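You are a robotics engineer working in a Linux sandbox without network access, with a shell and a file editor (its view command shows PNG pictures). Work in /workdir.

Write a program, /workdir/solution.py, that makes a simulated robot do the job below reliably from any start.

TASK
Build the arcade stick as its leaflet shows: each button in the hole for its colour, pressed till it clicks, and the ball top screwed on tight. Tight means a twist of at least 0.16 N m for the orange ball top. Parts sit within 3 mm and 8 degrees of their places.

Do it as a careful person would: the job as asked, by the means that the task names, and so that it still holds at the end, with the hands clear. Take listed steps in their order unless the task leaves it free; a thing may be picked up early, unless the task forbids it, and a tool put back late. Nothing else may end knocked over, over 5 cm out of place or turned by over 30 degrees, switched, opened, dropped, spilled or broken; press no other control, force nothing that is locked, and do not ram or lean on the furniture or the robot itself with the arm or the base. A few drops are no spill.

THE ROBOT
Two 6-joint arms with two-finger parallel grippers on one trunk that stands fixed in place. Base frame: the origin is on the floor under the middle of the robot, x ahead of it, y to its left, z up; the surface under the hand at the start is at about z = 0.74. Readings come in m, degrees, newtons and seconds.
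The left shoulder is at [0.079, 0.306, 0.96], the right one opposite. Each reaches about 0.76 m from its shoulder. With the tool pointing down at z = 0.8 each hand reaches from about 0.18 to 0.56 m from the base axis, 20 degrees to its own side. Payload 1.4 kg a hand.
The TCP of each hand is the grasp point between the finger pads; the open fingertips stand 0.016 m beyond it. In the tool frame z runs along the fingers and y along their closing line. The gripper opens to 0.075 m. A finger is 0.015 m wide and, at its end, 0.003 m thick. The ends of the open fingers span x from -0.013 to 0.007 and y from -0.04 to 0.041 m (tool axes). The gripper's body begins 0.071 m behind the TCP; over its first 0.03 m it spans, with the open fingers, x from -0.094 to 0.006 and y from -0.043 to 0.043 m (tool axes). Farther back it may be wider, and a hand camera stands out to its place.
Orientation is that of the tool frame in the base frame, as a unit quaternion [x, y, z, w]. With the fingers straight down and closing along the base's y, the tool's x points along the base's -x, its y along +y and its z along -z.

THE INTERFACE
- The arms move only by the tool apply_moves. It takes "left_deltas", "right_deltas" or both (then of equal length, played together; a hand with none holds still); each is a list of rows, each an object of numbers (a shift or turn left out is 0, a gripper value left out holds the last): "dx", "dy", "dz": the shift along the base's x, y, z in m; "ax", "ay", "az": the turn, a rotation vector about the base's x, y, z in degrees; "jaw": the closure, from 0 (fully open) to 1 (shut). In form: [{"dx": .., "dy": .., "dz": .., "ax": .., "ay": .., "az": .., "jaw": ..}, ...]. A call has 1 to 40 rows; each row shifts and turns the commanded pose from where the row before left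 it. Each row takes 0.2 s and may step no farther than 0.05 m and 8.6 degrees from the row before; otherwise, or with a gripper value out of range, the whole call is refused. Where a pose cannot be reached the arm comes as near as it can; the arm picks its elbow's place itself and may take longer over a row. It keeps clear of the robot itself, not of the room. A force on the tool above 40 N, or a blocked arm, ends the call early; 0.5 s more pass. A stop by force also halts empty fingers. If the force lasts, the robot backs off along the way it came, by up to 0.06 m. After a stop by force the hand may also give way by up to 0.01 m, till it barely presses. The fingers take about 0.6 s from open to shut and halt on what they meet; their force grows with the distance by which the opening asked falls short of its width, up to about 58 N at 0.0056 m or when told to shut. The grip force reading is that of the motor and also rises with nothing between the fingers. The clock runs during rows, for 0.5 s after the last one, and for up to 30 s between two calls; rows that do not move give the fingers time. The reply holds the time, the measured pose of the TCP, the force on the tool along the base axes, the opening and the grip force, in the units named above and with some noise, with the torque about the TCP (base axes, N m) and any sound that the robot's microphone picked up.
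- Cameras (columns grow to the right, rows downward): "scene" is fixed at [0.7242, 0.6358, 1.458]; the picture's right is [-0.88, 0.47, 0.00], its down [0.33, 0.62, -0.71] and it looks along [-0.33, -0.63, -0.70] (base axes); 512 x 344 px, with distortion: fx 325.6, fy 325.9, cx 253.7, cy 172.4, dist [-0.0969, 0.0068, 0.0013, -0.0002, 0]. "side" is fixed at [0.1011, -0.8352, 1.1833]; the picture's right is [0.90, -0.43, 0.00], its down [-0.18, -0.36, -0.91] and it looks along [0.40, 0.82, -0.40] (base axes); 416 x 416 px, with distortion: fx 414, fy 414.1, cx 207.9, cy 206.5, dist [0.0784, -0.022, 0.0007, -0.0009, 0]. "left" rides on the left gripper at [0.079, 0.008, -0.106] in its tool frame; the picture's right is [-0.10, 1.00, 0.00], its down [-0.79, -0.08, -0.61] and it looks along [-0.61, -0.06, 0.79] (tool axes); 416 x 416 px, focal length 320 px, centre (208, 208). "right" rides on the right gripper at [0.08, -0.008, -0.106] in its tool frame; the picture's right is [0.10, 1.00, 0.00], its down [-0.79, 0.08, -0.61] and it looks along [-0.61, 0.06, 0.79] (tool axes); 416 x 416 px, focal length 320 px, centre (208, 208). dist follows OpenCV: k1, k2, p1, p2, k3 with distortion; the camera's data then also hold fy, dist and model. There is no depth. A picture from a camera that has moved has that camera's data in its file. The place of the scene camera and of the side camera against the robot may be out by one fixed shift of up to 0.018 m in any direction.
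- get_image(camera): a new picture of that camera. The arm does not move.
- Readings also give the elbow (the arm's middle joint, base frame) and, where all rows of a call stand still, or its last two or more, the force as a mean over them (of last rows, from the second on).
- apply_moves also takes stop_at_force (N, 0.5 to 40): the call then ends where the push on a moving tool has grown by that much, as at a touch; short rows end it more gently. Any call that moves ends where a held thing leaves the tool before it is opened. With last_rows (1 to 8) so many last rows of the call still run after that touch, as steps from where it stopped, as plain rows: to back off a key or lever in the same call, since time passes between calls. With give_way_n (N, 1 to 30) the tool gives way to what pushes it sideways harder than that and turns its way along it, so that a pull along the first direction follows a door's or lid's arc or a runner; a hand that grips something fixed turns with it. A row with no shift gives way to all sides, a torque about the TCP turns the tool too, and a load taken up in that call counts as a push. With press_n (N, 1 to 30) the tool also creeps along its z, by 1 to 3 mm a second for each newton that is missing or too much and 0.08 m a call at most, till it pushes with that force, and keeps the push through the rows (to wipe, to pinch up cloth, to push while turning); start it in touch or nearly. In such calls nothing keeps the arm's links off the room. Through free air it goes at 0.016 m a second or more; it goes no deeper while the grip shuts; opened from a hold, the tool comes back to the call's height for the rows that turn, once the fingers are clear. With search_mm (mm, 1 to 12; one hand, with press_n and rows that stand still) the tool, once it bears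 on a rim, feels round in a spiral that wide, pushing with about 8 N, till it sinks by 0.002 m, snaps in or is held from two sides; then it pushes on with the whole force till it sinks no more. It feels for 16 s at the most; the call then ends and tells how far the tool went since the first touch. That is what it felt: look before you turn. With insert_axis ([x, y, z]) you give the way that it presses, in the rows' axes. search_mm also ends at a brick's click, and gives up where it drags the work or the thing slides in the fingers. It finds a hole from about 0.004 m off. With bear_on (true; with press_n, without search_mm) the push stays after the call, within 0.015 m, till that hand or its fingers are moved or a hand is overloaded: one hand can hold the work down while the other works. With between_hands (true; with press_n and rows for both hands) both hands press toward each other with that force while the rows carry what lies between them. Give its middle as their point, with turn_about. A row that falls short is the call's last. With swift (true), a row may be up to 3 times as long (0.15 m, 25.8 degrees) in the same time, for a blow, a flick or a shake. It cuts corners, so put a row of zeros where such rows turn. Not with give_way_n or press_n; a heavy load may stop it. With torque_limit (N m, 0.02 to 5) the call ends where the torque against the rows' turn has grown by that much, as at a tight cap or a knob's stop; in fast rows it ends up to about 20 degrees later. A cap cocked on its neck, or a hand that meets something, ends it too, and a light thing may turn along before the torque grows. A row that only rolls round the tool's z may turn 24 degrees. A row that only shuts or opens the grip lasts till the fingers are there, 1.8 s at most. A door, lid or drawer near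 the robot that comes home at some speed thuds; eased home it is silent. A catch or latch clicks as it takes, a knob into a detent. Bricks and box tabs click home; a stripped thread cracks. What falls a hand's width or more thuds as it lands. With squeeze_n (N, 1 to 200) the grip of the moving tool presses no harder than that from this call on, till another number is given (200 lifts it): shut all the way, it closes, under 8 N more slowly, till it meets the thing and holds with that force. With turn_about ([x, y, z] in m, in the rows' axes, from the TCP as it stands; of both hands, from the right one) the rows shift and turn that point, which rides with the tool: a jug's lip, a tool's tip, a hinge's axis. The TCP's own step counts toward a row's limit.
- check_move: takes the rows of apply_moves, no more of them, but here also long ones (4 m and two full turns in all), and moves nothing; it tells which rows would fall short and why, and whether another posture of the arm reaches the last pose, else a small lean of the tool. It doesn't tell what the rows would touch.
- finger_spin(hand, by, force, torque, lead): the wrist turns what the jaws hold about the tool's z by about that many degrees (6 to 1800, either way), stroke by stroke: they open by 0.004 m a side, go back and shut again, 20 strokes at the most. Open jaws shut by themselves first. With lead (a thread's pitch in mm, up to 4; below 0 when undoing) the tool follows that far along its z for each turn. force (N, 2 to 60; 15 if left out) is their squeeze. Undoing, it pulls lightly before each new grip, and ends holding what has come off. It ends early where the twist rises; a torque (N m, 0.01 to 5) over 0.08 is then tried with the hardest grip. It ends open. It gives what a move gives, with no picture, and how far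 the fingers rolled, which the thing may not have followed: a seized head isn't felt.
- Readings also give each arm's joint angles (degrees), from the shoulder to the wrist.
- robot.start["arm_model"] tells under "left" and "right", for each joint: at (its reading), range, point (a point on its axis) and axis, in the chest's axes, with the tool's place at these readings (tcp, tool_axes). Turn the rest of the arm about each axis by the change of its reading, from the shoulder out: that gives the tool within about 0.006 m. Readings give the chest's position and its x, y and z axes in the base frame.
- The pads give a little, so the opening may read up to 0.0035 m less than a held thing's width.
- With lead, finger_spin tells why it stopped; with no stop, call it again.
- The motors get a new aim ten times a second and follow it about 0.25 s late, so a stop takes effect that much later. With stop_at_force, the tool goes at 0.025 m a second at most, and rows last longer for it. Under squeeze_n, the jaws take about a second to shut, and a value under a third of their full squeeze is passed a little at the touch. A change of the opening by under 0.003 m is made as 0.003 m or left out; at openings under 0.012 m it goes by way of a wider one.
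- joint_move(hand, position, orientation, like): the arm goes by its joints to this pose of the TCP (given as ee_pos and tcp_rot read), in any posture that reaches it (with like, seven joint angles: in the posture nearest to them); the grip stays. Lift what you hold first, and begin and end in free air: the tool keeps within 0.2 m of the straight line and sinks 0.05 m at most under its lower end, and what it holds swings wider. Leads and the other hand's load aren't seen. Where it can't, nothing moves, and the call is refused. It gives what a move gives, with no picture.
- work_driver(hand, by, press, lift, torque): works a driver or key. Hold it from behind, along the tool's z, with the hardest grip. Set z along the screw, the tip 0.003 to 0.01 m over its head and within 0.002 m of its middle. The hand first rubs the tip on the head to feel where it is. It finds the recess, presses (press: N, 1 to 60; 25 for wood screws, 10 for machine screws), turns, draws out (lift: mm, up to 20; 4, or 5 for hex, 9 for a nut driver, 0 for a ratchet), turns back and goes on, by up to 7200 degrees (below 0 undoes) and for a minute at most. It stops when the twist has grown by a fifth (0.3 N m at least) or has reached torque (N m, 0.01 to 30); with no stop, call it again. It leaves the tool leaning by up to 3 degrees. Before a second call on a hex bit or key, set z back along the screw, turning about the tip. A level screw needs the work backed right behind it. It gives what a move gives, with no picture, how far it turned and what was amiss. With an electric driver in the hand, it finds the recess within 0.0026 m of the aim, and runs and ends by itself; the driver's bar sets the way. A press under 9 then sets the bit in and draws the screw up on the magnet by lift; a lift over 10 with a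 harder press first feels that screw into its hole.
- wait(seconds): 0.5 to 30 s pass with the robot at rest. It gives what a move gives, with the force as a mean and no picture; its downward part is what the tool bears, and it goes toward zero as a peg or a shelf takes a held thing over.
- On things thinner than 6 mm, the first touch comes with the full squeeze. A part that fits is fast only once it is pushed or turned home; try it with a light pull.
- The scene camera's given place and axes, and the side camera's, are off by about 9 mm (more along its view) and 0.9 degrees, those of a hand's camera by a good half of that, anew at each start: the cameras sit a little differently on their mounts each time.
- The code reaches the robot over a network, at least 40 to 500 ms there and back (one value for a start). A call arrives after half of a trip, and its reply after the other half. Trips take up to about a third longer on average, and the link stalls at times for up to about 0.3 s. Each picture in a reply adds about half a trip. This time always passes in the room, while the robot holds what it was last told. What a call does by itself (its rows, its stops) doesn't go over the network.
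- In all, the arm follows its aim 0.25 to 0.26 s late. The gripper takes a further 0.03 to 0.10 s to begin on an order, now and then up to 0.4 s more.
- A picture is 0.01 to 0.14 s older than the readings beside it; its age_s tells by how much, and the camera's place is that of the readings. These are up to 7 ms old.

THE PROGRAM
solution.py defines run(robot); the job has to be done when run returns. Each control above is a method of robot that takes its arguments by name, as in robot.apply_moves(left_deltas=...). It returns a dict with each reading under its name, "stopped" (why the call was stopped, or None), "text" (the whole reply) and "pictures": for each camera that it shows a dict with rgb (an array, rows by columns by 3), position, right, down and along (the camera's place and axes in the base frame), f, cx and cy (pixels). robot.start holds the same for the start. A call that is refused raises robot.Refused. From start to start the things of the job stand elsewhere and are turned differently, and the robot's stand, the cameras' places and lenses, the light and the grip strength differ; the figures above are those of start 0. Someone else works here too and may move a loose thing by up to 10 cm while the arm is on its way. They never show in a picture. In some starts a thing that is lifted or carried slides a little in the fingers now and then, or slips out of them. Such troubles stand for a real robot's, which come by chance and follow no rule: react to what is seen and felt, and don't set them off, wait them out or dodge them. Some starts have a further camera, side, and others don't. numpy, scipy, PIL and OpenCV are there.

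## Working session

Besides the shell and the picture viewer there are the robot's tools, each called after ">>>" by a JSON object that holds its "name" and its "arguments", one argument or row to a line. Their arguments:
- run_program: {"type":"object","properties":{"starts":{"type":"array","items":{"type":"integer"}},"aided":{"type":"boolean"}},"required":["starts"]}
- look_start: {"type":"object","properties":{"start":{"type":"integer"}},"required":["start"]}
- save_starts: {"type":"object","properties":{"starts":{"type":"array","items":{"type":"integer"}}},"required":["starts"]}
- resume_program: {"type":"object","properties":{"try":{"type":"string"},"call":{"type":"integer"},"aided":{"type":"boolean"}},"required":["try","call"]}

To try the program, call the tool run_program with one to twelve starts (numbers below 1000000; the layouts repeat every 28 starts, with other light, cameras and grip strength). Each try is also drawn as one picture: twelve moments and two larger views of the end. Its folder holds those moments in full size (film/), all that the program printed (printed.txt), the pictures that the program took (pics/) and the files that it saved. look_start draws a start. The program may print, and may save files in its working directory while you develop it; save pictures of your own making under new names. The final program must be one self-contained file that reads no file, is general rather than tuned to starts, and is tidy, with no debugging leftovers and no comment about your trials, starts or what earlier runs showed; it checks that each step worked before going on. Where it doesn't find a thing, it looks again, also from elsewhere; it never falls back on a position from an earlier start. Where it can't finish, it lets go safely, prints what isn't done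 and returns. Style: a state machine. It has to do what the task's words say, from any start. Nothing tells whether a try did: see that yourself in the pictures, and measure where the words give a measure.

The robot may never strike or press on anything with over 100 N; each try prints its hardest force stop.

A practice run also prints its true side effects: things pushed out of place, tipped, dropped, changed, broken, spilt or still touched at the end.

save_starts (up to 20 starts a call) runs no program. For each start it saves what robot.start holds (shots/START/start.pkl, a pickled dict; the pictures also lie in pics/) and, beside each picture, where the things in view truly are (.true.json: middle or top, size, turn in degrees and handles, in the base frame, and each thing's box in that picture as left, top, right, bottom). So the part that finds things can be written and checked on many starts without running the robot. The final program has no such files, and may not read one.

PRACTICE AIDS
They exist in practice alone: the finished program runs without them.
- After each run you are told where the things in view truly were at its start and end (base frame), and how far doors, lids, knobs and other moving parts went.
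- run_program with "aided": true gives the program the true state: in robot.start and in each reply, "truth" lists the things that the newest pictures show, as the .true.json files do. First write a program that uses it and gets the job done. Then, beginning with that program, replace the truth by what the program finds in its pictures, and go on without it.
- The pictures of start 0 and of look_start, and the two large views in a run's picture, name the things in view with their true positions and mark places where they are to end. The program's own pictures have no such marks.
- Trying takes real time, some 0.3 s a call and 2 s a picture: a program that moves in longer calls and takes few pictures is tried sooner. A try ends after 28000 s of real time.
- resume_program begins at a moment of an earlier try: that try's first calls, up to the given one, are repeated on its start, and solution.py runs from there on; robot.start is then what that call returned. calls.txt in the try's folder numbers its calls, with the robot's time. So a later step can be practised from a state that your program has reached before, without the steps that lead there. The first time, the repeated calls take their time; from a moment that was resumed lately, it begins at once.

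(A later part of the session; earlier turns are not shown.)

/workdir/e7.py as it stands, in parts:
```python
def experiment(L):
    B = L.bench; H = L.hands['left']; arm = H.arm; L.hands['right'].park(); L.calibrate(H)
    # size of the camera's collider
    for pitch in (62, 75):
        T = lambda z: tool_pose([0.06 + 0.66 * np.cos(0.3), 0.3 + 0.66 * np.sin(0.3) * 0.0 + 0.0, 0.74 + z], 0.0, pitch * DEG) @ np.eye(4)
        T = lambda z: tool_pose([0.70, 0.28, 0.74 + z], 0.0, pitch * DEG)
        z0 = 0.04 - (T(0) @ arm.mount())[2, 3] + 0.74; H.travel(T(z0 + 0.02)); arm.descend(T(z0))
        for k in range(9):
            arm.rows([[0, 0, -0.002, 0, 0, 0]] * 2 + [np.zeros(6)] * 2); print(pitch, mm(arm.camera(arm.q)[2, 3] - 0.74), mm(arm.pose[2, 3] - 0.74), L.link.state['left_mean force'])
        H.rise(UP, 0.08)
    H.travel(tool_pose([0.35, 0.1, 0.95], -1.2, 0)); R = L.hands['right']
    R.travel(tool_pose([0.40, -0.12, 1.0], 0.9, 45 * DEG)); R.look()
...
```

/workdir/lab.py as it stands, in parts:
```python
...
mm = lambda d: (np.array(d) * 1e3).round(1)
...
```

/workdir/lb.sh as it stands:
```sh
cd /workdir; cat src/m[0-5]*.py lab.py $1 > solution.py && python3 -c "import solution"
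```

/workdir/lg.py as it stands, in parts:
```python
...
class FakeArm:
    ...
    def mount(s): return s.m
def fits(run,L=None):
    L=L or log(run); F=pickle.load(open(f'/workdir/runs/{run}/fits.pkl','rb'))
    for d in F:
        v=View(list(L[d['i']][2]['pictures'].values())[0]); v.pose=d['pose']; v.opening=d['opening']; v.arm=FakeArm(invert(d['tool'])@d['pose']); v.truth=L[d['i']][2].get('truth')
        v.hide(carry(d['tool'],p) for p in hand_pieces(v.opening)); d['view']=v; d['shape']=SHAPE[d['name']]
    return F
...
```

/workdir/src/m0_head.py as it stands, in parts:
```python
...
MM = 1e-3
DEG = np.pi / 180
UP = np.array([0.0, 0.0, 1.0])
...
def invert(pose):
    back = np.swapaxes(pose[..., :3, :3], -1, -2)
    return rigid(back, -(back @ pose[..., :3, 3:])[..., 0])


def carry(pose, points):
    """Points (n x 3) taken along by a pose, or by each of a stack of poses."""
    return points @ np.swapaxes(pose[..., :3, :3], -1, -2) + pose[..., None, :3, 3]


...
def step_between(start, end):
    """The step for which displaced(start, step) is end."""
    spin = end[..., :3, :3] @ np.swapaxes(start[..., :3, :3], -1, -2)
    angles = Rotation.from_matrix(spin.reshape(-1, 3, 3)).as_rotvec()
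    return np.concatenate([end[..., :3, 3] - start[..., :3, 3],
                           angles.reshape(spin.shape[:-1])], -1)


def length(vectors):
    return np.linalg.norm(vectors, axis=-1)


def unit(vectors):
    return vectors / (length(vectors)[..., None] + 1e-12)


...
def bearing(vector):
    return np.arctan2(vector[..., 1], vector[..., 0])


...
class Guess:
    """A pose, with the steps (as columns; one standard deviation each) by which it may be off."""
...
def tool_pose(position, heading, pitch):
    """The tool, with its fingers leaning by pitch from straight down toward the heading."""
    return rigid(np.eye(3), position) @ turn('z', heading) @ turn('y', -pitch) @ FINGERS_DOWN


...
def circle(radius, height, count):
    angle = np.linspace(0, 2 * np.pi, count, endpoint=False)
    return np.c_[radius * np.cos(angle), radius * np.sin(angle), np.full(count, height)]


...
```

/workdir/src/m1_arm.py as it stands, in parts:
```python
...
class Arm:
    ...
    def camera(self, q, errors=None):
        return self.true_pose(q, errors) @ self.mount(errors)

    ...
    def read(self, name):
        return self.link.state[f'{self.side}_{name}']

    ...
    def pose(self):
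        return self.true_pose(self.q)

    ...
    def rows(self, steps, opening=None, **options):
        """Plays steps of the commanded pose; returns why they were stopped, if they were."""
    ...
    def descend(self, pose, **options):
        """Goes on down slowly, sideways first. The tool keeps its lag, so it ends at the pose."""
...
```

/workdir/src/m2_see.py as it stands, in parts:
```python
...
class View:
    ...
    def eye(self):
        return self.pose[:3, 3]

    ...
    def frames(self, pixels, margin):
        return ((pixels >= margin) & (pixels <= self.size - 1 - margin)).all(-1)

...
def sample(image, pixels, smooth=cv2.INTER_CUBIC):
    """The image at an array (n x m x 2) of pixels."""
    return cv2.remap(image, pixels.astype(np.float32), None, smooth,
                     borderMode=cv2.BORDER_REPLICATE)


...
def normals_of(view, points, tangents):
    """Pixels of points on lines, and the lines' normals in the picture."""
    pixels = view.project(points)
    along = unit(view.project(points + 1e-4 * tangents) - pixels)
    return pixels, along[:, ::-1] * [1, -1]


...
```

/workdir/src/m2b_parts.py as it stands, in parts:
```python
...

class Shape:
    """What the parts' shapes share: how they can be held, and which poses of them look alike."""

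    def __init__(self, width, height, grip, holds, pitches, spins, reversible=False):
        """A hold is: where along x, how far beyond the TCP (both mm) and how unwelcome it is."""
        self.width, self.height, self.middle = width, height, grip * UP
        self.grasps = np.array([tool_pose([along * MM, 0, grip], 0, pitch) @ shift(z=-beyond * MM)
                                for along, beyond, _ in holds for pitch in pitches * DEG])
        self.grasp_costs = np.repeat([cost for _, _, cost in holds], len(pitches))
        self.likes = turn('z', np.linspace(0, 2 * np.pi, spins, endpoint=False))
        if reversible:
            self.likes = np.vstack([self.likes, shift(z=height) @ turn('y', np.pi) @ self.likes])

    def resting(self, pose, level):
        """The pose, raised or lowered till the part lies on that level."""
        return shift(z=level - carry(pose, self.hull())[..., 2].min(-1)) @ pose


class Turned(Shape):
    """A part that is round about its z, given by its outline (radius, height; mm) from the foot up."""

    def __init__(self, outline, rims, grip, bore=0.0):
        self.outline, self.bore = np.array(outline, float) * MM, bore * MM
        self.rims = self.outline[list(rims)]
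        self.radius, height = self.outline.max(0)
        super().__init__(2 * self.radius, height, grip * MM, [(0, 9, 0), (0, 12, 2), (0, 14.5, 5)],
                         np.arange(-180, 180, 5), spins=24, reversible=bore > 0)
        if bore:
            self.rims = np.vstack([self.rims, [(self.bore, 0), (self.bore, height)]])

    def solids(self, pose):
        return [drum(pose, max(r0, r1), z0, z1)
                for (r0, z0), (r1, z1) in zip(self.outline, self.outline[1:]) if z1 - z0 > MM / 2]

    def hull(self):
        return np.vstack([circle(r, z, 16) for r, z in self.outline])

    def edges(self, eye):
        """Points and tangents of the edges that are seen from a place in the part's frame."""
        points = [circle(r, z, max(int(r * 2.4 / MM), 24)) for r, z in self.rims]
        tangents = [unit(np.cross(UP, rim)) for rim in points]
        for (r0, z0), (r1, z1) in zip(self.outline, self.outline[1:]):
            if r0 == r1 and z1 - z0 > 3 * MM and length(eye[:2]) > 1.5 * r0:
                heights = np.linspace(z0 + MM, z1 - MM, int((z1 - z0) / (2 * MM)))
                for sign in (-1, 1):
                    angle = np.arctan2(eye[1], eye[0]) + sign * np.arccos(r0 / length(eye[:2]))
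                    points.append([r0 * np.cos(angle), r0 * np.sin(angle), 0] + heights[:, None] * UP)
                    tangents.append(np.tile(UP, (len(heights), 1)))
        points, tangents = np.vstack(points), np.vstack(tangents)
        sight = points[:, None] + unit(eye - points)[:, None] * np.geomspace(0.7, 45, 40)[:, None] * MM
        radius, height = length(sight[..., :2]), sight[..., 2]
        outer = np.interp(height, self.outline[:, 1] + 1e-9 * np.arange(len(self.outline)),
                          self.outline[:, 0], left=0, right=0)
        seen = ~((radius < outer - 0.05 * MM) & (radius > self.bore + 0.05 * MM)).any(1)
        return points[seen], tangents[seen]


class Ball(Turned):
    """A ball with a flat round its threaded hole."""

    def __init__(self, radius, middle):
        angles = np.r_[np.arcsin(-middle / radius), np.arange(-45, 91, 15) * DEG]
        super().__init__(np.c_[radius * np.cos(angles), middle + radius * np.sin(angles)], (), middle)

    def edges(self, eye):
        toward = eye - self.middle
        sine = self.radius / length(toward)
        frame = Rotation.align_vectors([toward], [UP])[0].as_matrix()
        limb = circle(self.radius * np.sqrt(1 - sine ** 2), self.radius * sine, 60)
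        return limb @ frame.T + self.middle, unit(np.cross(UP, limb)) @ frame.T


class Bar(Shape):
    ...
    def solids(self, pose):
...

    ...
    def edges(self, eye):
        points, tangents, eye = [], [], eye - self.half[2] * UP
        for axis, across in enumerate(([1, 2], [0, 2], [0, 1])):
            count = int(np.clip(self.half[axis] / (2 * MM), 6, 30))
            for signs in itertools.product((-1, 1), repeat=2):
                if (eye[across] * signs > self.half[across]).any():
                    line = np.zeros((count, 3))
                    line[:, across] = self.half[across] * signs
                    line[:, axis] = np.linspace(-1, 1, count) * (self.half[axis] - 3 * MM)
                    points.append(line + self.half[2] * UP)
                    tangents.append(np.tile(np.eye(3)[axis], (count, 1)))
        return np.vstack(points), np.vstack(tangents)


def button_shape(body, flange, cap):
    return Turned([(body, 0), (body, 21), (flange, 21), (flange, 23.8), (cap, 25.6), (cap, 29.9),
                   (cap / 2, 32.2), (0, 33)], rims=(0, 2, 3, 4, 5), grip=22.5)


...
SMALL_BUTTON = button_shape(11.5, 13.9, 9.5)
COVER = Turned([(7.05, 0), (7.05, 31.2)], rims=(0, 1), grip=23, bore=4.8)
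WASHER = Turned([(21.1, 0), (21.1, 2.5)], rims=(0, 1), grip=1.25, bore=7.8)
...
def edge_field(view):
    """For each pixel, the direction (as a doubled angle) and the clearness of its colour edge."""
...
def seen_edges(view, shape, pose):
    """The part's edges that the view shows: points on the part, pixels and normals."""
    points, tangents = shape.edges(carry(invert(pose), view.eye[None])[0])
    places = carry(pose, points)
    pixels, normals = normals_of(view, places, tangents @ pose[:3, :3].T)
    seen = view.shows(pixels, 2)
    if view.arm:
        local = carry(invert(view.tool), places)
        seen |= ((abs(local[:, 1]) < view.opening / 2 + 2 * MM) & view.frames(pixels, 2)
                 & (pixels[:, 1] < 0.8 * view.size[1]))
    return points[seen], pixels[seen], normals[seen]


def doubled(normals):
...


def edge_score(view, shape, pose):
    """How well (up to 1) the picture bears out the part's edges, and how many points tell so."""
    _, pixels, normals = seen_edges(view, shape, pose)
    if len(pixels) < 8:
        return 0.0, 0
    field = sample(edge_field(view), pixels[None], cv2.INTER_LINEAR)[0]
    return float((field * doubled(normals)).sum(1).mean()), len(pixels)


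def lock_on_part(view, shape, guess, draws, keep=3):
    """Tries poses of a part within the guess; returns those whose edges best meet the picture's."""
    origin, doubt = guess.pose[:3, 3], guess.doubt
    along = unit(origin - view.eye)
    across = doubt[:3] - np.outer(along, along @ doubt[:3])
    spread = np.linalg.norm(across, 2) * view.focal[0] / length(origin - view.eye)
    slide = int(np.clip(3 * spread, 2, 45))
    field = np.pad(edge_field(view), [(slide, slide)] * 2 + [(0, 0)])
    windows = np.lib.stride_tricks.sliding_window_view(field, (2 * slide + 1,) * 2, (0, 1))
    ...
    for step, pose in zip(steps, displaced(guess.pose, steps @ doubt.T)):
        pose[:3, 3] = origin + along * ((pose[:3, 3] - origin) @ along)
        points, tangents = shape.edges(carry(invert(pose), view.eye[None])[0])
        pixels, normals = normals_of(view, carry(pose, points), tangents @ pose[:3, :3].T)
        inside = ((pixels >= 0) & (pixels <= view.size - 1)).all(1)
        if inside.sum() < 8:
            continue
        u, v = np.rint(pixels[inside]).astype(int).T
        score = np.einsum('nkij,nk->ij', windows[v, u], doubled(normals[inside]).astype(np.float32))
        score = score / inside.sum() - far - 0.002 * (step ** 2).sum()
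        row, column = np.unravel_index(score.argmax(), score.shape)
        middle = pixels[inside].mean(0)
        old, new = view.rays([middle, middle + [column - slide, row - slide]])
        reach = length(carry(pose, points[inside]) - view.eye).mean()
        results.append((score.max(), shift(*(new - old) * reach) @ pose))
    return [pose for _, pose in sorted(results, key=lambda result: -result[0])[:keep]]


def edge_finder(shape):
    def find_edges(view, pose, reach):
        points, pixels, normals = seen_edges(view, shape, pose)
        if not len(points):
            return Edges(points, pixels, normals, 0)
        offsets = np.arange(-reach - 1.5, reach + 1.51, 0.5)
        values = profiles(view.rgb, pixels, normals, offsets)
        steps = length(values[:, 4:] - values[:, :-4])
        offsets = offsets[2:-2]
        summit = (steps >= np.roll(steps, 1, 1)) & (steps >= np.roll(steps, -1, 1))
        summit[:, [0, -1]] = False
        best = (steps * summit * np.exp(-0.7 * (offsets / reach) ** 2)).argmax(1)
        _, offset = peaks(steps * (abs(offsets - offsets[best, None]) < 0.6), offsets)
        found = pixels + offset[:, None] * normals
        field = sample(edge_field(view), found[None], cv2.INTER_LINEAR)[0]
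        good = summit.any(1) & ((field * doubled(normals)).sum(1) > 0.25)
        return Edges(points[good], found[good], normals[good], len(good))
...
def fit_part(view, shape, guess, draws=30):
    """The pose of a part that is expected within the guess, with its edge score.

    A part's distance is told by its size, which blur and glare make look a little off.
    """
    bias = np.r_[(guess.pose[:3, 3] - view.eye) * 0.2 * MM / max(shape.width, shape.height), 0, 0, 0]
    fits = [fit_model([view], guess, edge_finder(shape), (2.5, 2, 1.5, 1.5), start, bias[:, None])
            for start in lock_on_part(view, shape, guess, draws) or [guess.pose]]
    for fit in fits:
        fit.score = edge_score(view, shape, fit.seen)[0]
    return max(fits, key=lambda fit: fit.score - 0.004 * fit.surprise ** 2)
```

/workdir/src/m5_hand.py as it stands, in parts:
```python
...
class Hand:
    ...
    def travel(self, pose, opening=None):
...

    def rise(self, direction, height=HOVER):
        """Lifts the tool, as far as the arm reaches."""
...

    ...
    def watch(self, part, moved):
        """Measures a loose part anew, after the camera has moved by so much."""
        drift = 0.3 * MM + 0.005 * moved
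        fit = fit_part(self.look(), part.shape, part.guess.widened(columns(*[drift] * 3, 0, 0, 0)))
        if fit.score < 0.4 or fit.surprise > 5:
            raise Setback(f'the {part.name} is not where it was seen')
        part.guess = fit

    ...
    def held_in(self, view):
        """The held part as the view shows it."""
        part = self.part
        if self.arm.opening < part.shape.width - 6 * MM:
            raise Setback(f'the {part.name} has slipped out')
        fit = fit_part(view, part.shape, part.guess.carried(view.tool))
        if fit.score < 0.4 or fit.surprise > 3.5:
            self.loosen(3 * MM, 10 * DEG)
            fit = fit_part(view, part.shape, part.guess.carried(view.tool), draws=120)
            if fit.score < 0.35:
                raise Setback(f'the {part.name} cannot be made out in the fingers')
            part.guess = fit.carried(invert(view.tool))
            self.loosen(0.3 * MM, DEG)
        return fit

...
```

View /workdir/v/a.png

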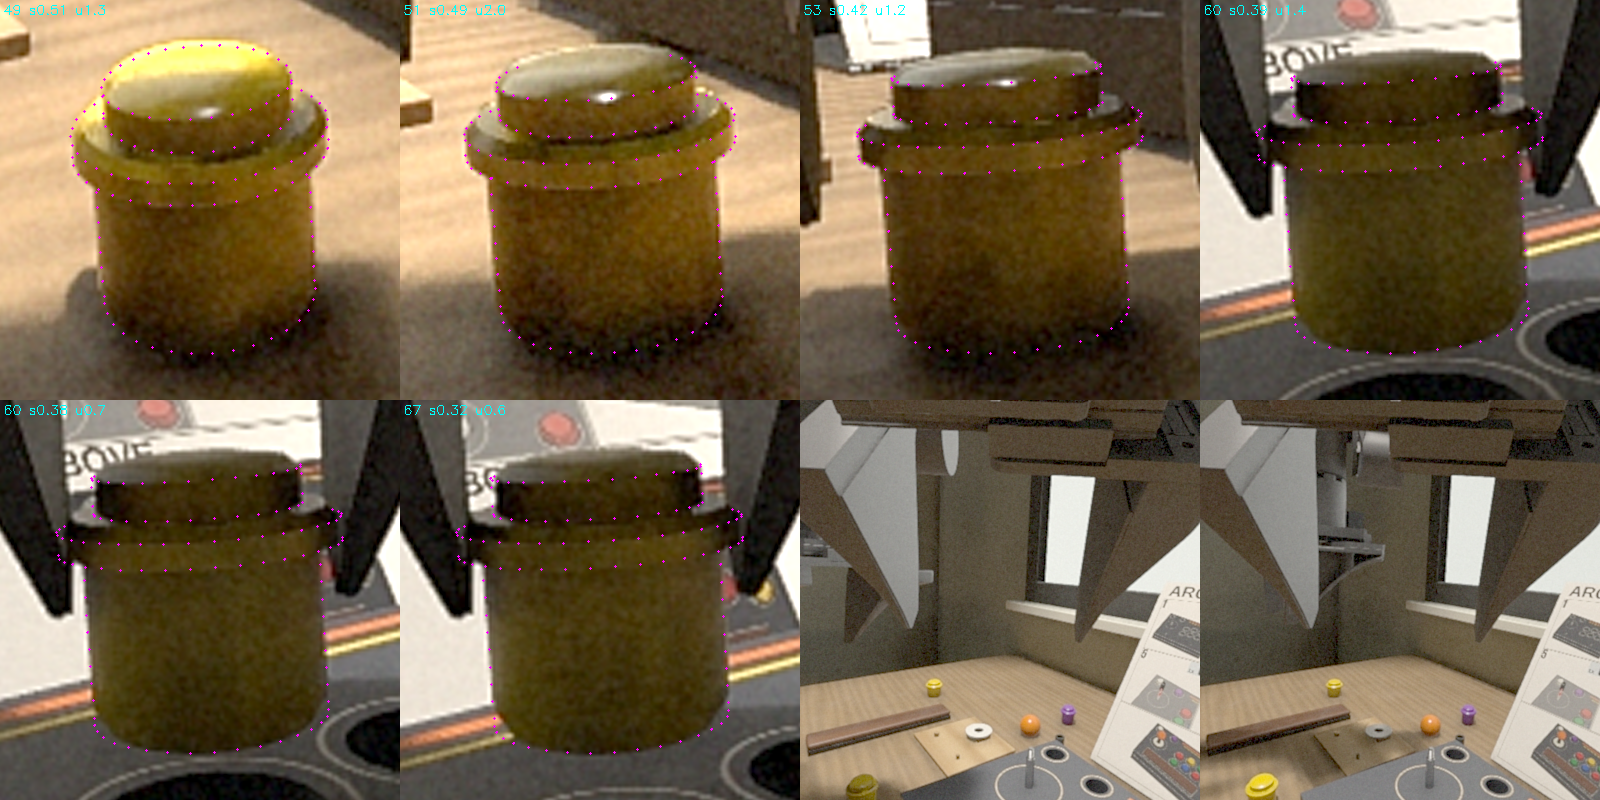

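```bash
cd /workdir && python3 - <<'E'
p='src/m2b_parts.py'; s=open(p).read()
a=s.index("    def edges(self, eye):\n        \"\"\"Points and tangents"); b=s.index("class Ball(")
s=s[:a]+'''    def blocks(self, points, directions):
        """Whether the part lies in the way from each point along its direction."""
        way = points[:, None] + directions[:, None] * np.geomspace(0.7, 45, 30)[:, None] * MM
        radius, heights = length(way[..., :2]), self.outline[:, 1]
        outer = np.interp(way[..., 2], heights + 1e-9 * np.arange(len(heights)), self.outline[:, 0],
                          left=0, right=0)
        return ((radius < outer - 0.05 * MM) & (radius > self.bore + 0.05 * MM)).any(1)

    def edges(self, eye):
        """Points, tangents and weights of the edges seen from a place in the part's frame."""
        points, tangents, sharp = self.rims
        for (r0, z0), (r1, z1) in zip(self.outline, self.outline[1:]):
            if r0 == r1 and z1 - z0 > 3 * MM and length(eye[:2]) > 1.5 * r0:
                heights = np.linspace(z0 + MM, z1 - MM, int((z1 - z0) / (2 * MM)))
                angles = bearing(eye) + np.array([-1, 1]) * np.arccos(r0 / length(eye[:2]))
                sides = np.array([(r0 * np.cos(a), r0 * np.sin(a), z) for a in angles for z in heights])
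                points, tangents = np.vstack([points, sides]), np.vstack([tangents, 0 * sides + UP])
                sharp = np.r_[sharp, np.ones(len(sides), bool)]
        toward = unit(eye - points)
        inner = self.blocks(points, -toward)
        seen = ~self.blocks(points, toward) & (sharp | ~inner)
        return points[seen], tangents[seen], np.where(inner, INNER_WEIGHT, 1)[seen]


'''+s[b:]
a=s.index("class Turned("); b=s.index("    def solids(self, pose):")
s=s[:a]+'''class Turned(Shape):
    """A part that is round about its z, given by its outline (radius, height; mm) from the foot up."""

    def __init__(self, outline, grip, bore=0.0, smooth=()):
        self.outline, self.bore = np.array(outline, float) * MM, bore * MM
        self.radius, height = self.outline.max(0)
        super().__init__(2 * self.radius, height, grip * MM, [(0, 9, 0), (0, 12, 2), (0, 14.5, 5)],
                         np.arange(-180, 180, 5), spins=24, reversible=bore > 0)
        rims = [circle(r, z, max(int(r * 2.4 / MM), 24))
                for r, z in [*self.outline, (self.bore, 0), (self.bore, height)] if r > MM]
        sharp = np.concatenate([np.full(len(rim), k not in smooth) for k, rim in enumerate(rims)])
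        self.rims = np.vstack(rims), unit(np.cross(UP, np.vstack(rims))), sharp

'''+s[b:]
s=s.replace("middle + radius * np.sin(angles)], (), middle)","middle + radius * np.sin(angles)], middle)")
s=s.replace("unit(np.cross(UP, limb)) @ frame.T\n","unit(np.cross(UP, limb)) @ frame.T, np.ones(60)\n")
s=s.replace('''        points, tangents, eye = [], [], eye - self.half[2] * UP''','''        points, tangents, weights, eye = [], [], [], eye - self.half[2] * UP''')
s=s.replace('''                if (eye[across] * signs > self.half[across]).any():
''','''                faces_seen = eye[across] * signs > self.half[across]
                if faces_seen.any():
''').replace('''(count, 1)))
        return np.vstack(points), np.vstack(tangents)''','''(count, 1)))
                    weights += [INNER_WEIGHT if faces_seen.all() else 1] * count
        return np.vstack(points), np.vstack(tangents), np.array(weights)''')
s=s.replace("rims=(0, 2, 3, 4, 5), grip=22.5)","grip=22.5, smooth=(1, 6))").replace("rims=(0, 1), grip","grip")
s=s.replace("class Shape:","INNER_WEIGHT = 0.3      # of an edge within a part's outline, which shade may wipe out\n\n\nclass Shape:")
s=s.replace('''points on the part, pixels and normals."""
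    points, tangents = shape''','''points on the part, pixels, normals and weights."""
    points, tangents, weights = shape''').replace("return points[seen], pixels[seen], normals[seen]\n","return points[seen], pixels[seen], normals[seen], weights[seen]\n")
a=s.index("def edge_score("); b=s.index("def lock_on_part(")
s=s[:a]+'''def edge_score(view, shape, pose):
    """How well (up to 1) the picture bears out the part's edges."""
    _, pixels, normals, weights = seen_edges(view, shape, pose)
    if len(pixels) < 8:
        return 0.0
    field = sample(edge_field(view), pixels[None], cv2.INTER_LINEAR)[0]
    return float((field * doubled(normals)).sum(1) @ weights / (weights.sum() + 3))


'''+s[b:]
s=s.replace('''        points, tangents = shape.edges(carry(invert(pose), view.eye[None])[0])
        pixels, normals = normals_of(view, carry(pose, points), tangents @ pose[:3, :3].T)
        inside = ((pixels >= 0) & (pixels <= view.size - 1)).all(1)
''','''        points, tangents, weights = shape.edges(carry(invert(pose), view.eye[None])[0])
        pixels, normals = normals_of(view, carry(pose, points), tangents @ pose[:3, :3].T)
        inside = view.frames(pixels, 0)
''').replace('''        score = np.einsum('nkij,nk->ij', windows[v, u], doubled(normals[inside]).astype(np.float32))
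        score = score / inside.sum() - far - 0.002 * (step ** 2).sum()''','''        pattern = doubled(normals[inside]) * weights[inside, None] / (weights[inside].sum() + 3)
        score = np.einsum('nkij,nk->ij', windows[v, u], pattern.astype(np.float32))
        score = score - far - 0.002 * (step ** 2).sum()''')
s=s.replace("points, pixels, normals = seen_edges(view, shape, pose)","points, pixels, normals, _ = seen_edges(view, shape, pose)").replace("edge_score(view, shape, fit.seen)[0]","edge_score(view, shape, fit.seen)")
open(p,'w').write(s)
p='src/m5_hand.py'; s=open(p).read()
s=s.replace("fit.score < 0.4 or fit.surprise > 5","fit.score < 0.3 or fit.surprise > 5").replace("fit.score < 0.4 or fit.surprise > 3.5","fit.score < 0.25 or fit.surprise > 3.5").replace("if fit.score < 0.35:","if fit.score < 0.2:")
open(p,'w').write(s)
s=open('e7.py').read()
a=s.index("    for pitch in (62, 75)"); b=s.index("    rng = ")
s=s[:a]+'''    for pitch in (52, 62, 72):
        T = lambda z: tool_pose([0.06 + 0.68 * np.cos(0.3), 0.3 + 0.68 * np.sin(0.3), 0.74 + z], 0.3, pitch * DEG)
        z0 = max(0.036 - (T(0) @ arm.mount())[2, 3] + 0.74, 0.03); H.travel(T(z0 + 0.02)); arm.descend(T(z0))
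        for k in range(8):
            arm.rows([[0, 0, -0.002, 0, 0, 0]] * 2 + [np.zeros(6)] * 2); print(pitch, mm(arm.camera(arm.q)[2, 3] - 0.74), mm(arm.pose[2, 3] - 0.74), L.link.state['left_mean force'][2], end=' | ')
        H.rise(UP, 0.08); print()
'''+s[b:]
open('e7.py','w').write(s)
E
python3 - <<'E'
import sys; sys.path.insert(0,'/workdir')
from lg import *
for d in fits('015_start0'):
    f=fit_part(d['view'],d['shape'],Guess(*d['guess'])); print(d['i'],round(d['score'],2),round(f.score,2),round(f.surprise,1),step_between(d['fit'],f.pose)[:3]*1e3)
E
sh lb.sh e7.py
```

```text
49 0.51 0.55 1.3 [-0.002  0.001  0.002]
51 0.49 0.51 2.0 [-0.156  0.042  0.052]
53 0.42 0.46 1.1 [ 0.109 -0.052 -0.03 ]
60 0.39 0.44 1.5 [-0.006  0.031 -0.032]
60 0.38 0.53 1.4 [ 5.614 -4.369 -0.716]
67 0.32 0.37 0.9 [-0.09   0.036 -0.078]
67 0.34 0.52 1.5 [ 0.913 -0.584 -0.598]
```

>>> {"name": "run_program", "arguments": {
  "starts": [0],
  "aided": true
}}

```text
start 0: the program ran to its end; ended at 839 s after 413 calls; force stops 0; side effects: none; picture: runs/016_start0/film.png
truly, at the start (base frame, m): grey arcade stick case middle [0.509, -0.104, 0.789], turned -93.0 degrees; black shaft cover middle [0.661, 0.073, 0.755], turned -107.0 degrees; white dust washer middle [0.583, 0.175, 0.755], turned -90.0 degrees; wooden palm rest middle [0.439, 0.281, 0.748], turned -1.0 degrees; red arcade button middle [0.356, -0.301, 0.756], turned 46.0 degrees; yellow arcade button middle [0.593, 0.372, 0.756], turned -7.0 degrees; green arcade button middle [0.417, -0.379, 0.756], turned -136.0 degrees; blue arcade button middle [0.417, -0.476, 0.756], turned 83.0 degrees; green arcade button middle [0.295, 0.099, 0.756], turned -25.0 degrees; blue arcade button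 middle [0.604, -0.377, 0.756], turned -157.0 degrees; red arcade button middle [0.512, -0.377, 0.756], turned -20.0 degrees; yellow arcade button middle [0.398, 0.125, 0.756], turned -175.0 degrees; small white arcade button middle [0.344, -0.201, 0.756], turned 179.0 degrees; small purple arcade button middle [0.748, 0.136, 0.756], turned -99.0 degrees; orange ball top middle [0.664, 0.144, 0.756], turned -2.0 degrees; black pickup middle [0.43, -0.54, 0.757], turned -90.0 degrees
truly, at the end (base frame, m): grey arcade stick case middle [0.509, -0.104, 0.789], turned -93.0 degrees; black shaft cover middle [0.497, 0.006, 0.811], turned -113.0 degrees; white dust washer middle [0.528, -0.009, 0.797], turned -97.0 degrees; wooden palm rest middle [0.418, -0.085, 0.807], turned -93.0 degrees; red arcade button middle [0.356, -0.301, 0.756], turned 46.0 degrees; yellow arcade button middle [0.593, 0.372, 0.756], turned -7.0 degrees; green arcade button middle [0.417, -0.379, 0.756], turned -136.0 degrees; blue arcade button middle [0.417, -0.476, 0.756], turned 83.0 degrees; green arcade button middle [0.295, 0.099, 0.756], turned -25.0 degrees; blue arcade button middle [0.604, -0.377, 0.756], turned -157.0 degrees; red arcade button middle [0.512, -0.377, 0.756], turned -20.0 degrees; yellow arcade button middle [0.541, -0.142, 0.792], turned 178.0 degrees; small white arcade button middle [0.344, -0.201, 0.756], turned 179.0 degrees; small purple arcade button middle [0.748, 0.136, 0.756], turned -99.0 degrees; orange ball top middle [0.664, 0.144, 0.756], turned -2.0 degrees; lever parts board middle [0.555, 0.177, 0.747], turned -89.0 degrees
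 [-2.9  2.7 37. ] | False calls 4 [-2.9  2.7 29.3] truth [-1.  1. 31.] 1
184 off [ 0. -0.] s0.58/3.2 | True calls 2 [-10.2  11.2  28.4] | True calls 2 [-10.4   9.4  20.2] truth [-17.  10.  23.] 7
193 off [0.4 0.9] s0.59/0.7 | True calls 2 [-10.6  10.2  29.4] | True calls 2 [-9.7 10.  21.5] truth [-17.  12.  23.] 7
202 off [ 1.3 -1.5] s0.60/0.8 | True calls 2 [-9.1  6.6 31.3] | True calls 2 [-2.9  4.9 27.7] truth [-10.   7.  30.] 9
211 off [-1.9 -0.5] s0.62/0.9 | True calls 2 [-12.9   8.6  29.9] | True calls 2 [-13.    8.8  19.8] truth [-19.  11.  22.] 7
220 off [-0.9  2.9] s0.61/0.8 | True calls 2 [-11.8  11.5  29.7] | True calls 2 [-13.2  12.1  18.2] truth [-20.  14.  20.] 6
229 off [-2.7  1.4] s0.58/0.9 | True calls 2 [-13.4  10.6  29.7] | True calls 2 [-14.3  11.   20. ] truth [-21.  13.  22.] 6
238 off [0. 0.] s0.59/0.9 | True calls 2 [-11.5   9.6  30.8] | True calls 2 [-11.3   9.5  21.4] truth [-17.  12.  24.] 7
truth [-13.  10.  -1.] 0
257 dust washer lean 25 w 37.8 inside [-7.8  0.  13.1] [0.74, 0.77, 0.76]
260 off [0. 0.] s0.58/2.8 | False calls 4 [-3.3  4.1 31.2] truth [-4.  3. 32.] 1
269 off [ 0. -0.] s0.59/2.7 | False calls 4 [-3.9  3.7 30.8] truth [-4.  2. 32.] 1
278 off [ 0. -0.] s0.59/2.8 | False calls 4 [-3.6  3.5 30.8] truth [-4.  3. 32.] 2
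287 off [-0.7 -0.7] s0.55/3.0 | False calls 4 [-4.5  2.9 30.8] truth [-5.  2. 32.] 1
296 off [-0.7  0.7] s0.63/3.1 | False calls 4 [-4.3  3.3 31. ] truth [-4.  3. 32.] 1
305 off [ 2. -0.] s0.59/3.1 | False calls 4 [-2.5  2.9 30.9] truth [-3.  2. 31.] 1
314 off [ 2.  -0.2] s0.59/3.1 | False calls 4 [-3.5  3.9 31.3] truth [-4.  2. 32.] 1
323 off [-1.2 -2.8] s0.64/3.1 | False calls 4 [-5.2  1.3 31.4] truth [-5.  1. 32.] 1
332 off [-1.7 -2.5] s0.62/3.1 | False calls 4 [-5.8  0.4 31.7] truth [-5.  1. 32.] 1
341 off [ 0. -0.] s0.59/3.1 | False calls 4 [-4.1  3.  31. ] truth [-4.  3. 32.] 2
truth [-1.  1. -0.] 0
362 palm rest lean 20 w 39.4 inside [-27.   -0.   20.3] [0.71, 0.68, 0.68]
366 off [-0.  0.] s0.73/1.7 | True calls 3 [-8.   5.5  2.8] truth [-8. 11.  7.] 1
374 off [0. 0.] s0.72/1.9 | True calls 2 [-8.5  4.8  2.8] truth [-10.   9.   7.] 0
381 off [-0.2 -1. ] s0.73/1.9 | False calls 4 [-7.5  4.3  3.1] truth [-8. 10.  7.] 1
390 off [-2.  -0.3] s0.74/1.8 | True calls 2 [-10.1   4.8   2.5] truth [-11.  10.   7.] 1
397 off [-1.1  2.8] s0.73/1.8 | True calls 2 [-9.6  7.7  2.5] truth [-11.  12.   7.] 1
404 off [-0.  0.] s0.74/1.7 | True calls 4 [-7.2  6.   2.3] truth [-8. 10.  7.] 1
truth [-17.  15.   2.] 17
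```

```bash
cd /workdir && ls -la . src runs && wc -l src/*
```

```text
.:
total 144248
drwxr-xr-x  9 agent agent      4096 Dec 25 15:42 .
drwxr-xr-x 22 root  root       4096 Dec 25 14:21 ..
-rw-r--r--  1 agent agent 147525052 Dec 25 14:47 W.pkl
-rw-r--r--  1 agent agent       724 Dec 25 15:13 dev.py
-rw-r--r--  1 agent agent       985 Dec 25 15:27 e6.py
-rw-r--r--  1 agent agent      2768 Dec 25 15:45 e7.py
-rw-r--r--  1 agent agent      4513 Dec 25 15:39 lab.py
-rw-r--r--  1 agent agent        88 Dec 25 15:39 lb.sh
-rw-r--r--  1 agent agent      1969 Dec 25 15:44 lg.py
drwxr-xr-x  3 agent agent      4096 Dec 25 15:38 old
drwxr-xr-x  2 agent agent      4096 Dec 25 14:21 pics
drwxr-xr-x 19 agent agent      4096 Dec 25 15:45 runs
drwxr-xr-x 42 agent agent      4096 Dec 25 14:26 shots
-rw-r--r--  1 agent agent     70531 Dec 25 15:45 solution.py
drwxr-xr-x  2 agent agent      4096 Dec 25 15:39 src
drwxr-xr-x  3 agent agent      4096 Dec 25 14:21 start0
-rw-r--r--  1 agent agent      1534 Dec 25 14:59 t1.py
-rw-r--r--  1 agent agent       818 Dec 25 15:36 t10.py
-rw-r--r--  1 agent agent      2156 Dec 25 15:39 t11.py
-rw-r--r--  1 agent agent       483 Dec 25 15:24 t5.py
-rw-r--r--  1 agent agent      2062 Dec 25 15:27 t6.py
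-rw-r--r--  1 agent agent      1011 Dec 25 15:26 t7.py
-rw-r--r--  1 agent agent       495 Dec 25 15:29 t8.py
-rw-r--r--  1 agent agent      1336 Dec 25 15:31 t9.py
-rw-r--r--  1 agent agent      2389 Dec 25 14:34 tools.py
drwxr-xr-x  2 agent agent      4096 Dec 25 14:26 v

runs:
total 76
drwxr-xr-x 19 agent agent 4096 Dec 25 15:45 .
drwxr-xr-x  9 agent agent 4096 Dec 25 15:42 ..
drwxr-xr-x  3 agent agent 4096 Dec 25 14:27 003_start14
drwxr-xr-x  4 agent agent 4096 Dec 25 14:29 004_start0
drwxr-xr-x  4 agent agent 4096 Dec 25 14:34 005_start12
drwxr-xr-x  4 agent agent 4096 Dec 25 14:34 005_start18
drwxr-xr-x  4 agent agent 4096 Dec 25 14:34 005_start2
drwxr-xr-x  4 agent agent 4096 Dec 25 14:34 005_start35
drwxr-xr-x  4 agent agent 4096 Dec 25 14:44 006_start0
drwxr-xr-x  4 agent agent 4096 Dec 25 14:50 007_start2
drwxr-xr-x  4 agent agent 4096 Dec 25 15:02 008_start0
drwxr-xr-x  4 agent agent 4096 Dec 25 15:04 009_start0
drwxr-xr-x  4 agent agent 4096 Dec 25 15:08 010_start0
drwxr-xr-x  4 agent agent 4096 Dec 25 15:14 011_start0
drwxr-xr-x  4 agent agent 4096 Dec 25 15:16 012_start0
drwxr-xr-x  4 agent agent 4096 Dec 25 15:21 013_start0
drwxr-xr-x  4 agent agent 4096 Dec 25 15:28 014_start0
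drwxr-xr-x  4 agent agent 4096 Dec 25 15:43 015_start0
drwxr-xr-x  4 agent agent 4096 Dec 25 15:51 016_start0

src:
total 80
drwxr-xr-x 2 agent agent  4096 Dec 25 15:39 .
drwxr-xr-x 9 agent agent  4096 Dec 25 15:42 ..
-rw-r--r-- 1 agent agent  6222 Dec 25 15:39 m0_head.py
-rw-r--r-- 1 agent agent 13342 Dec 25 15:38 m1_arm.py
-rw-r--r-- 1 agent agent 14740 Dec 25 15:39 m2_see.py
-rw-r--r-- 1 agent agent 11702 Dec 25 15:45 m2b_parts.py
-rw-r--r-- 1 agent agent  7885 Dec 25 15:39 m3_plan.py
-rw-r--r-- 1 agent agent  2428 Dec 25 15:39 m4_bench.py
-rw-r--r-- 1 agent agent  6931 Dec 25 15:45 m5_hand.py
  179 src/m0_head.py
  277 src/m1_arm.py
  318 src/m2_see.py
  228 src/m2b_parts.py
  172 src/m3_plan.py
   60 src/m4_bench.py
  160 src/m5_hand.py
 1394 total
```

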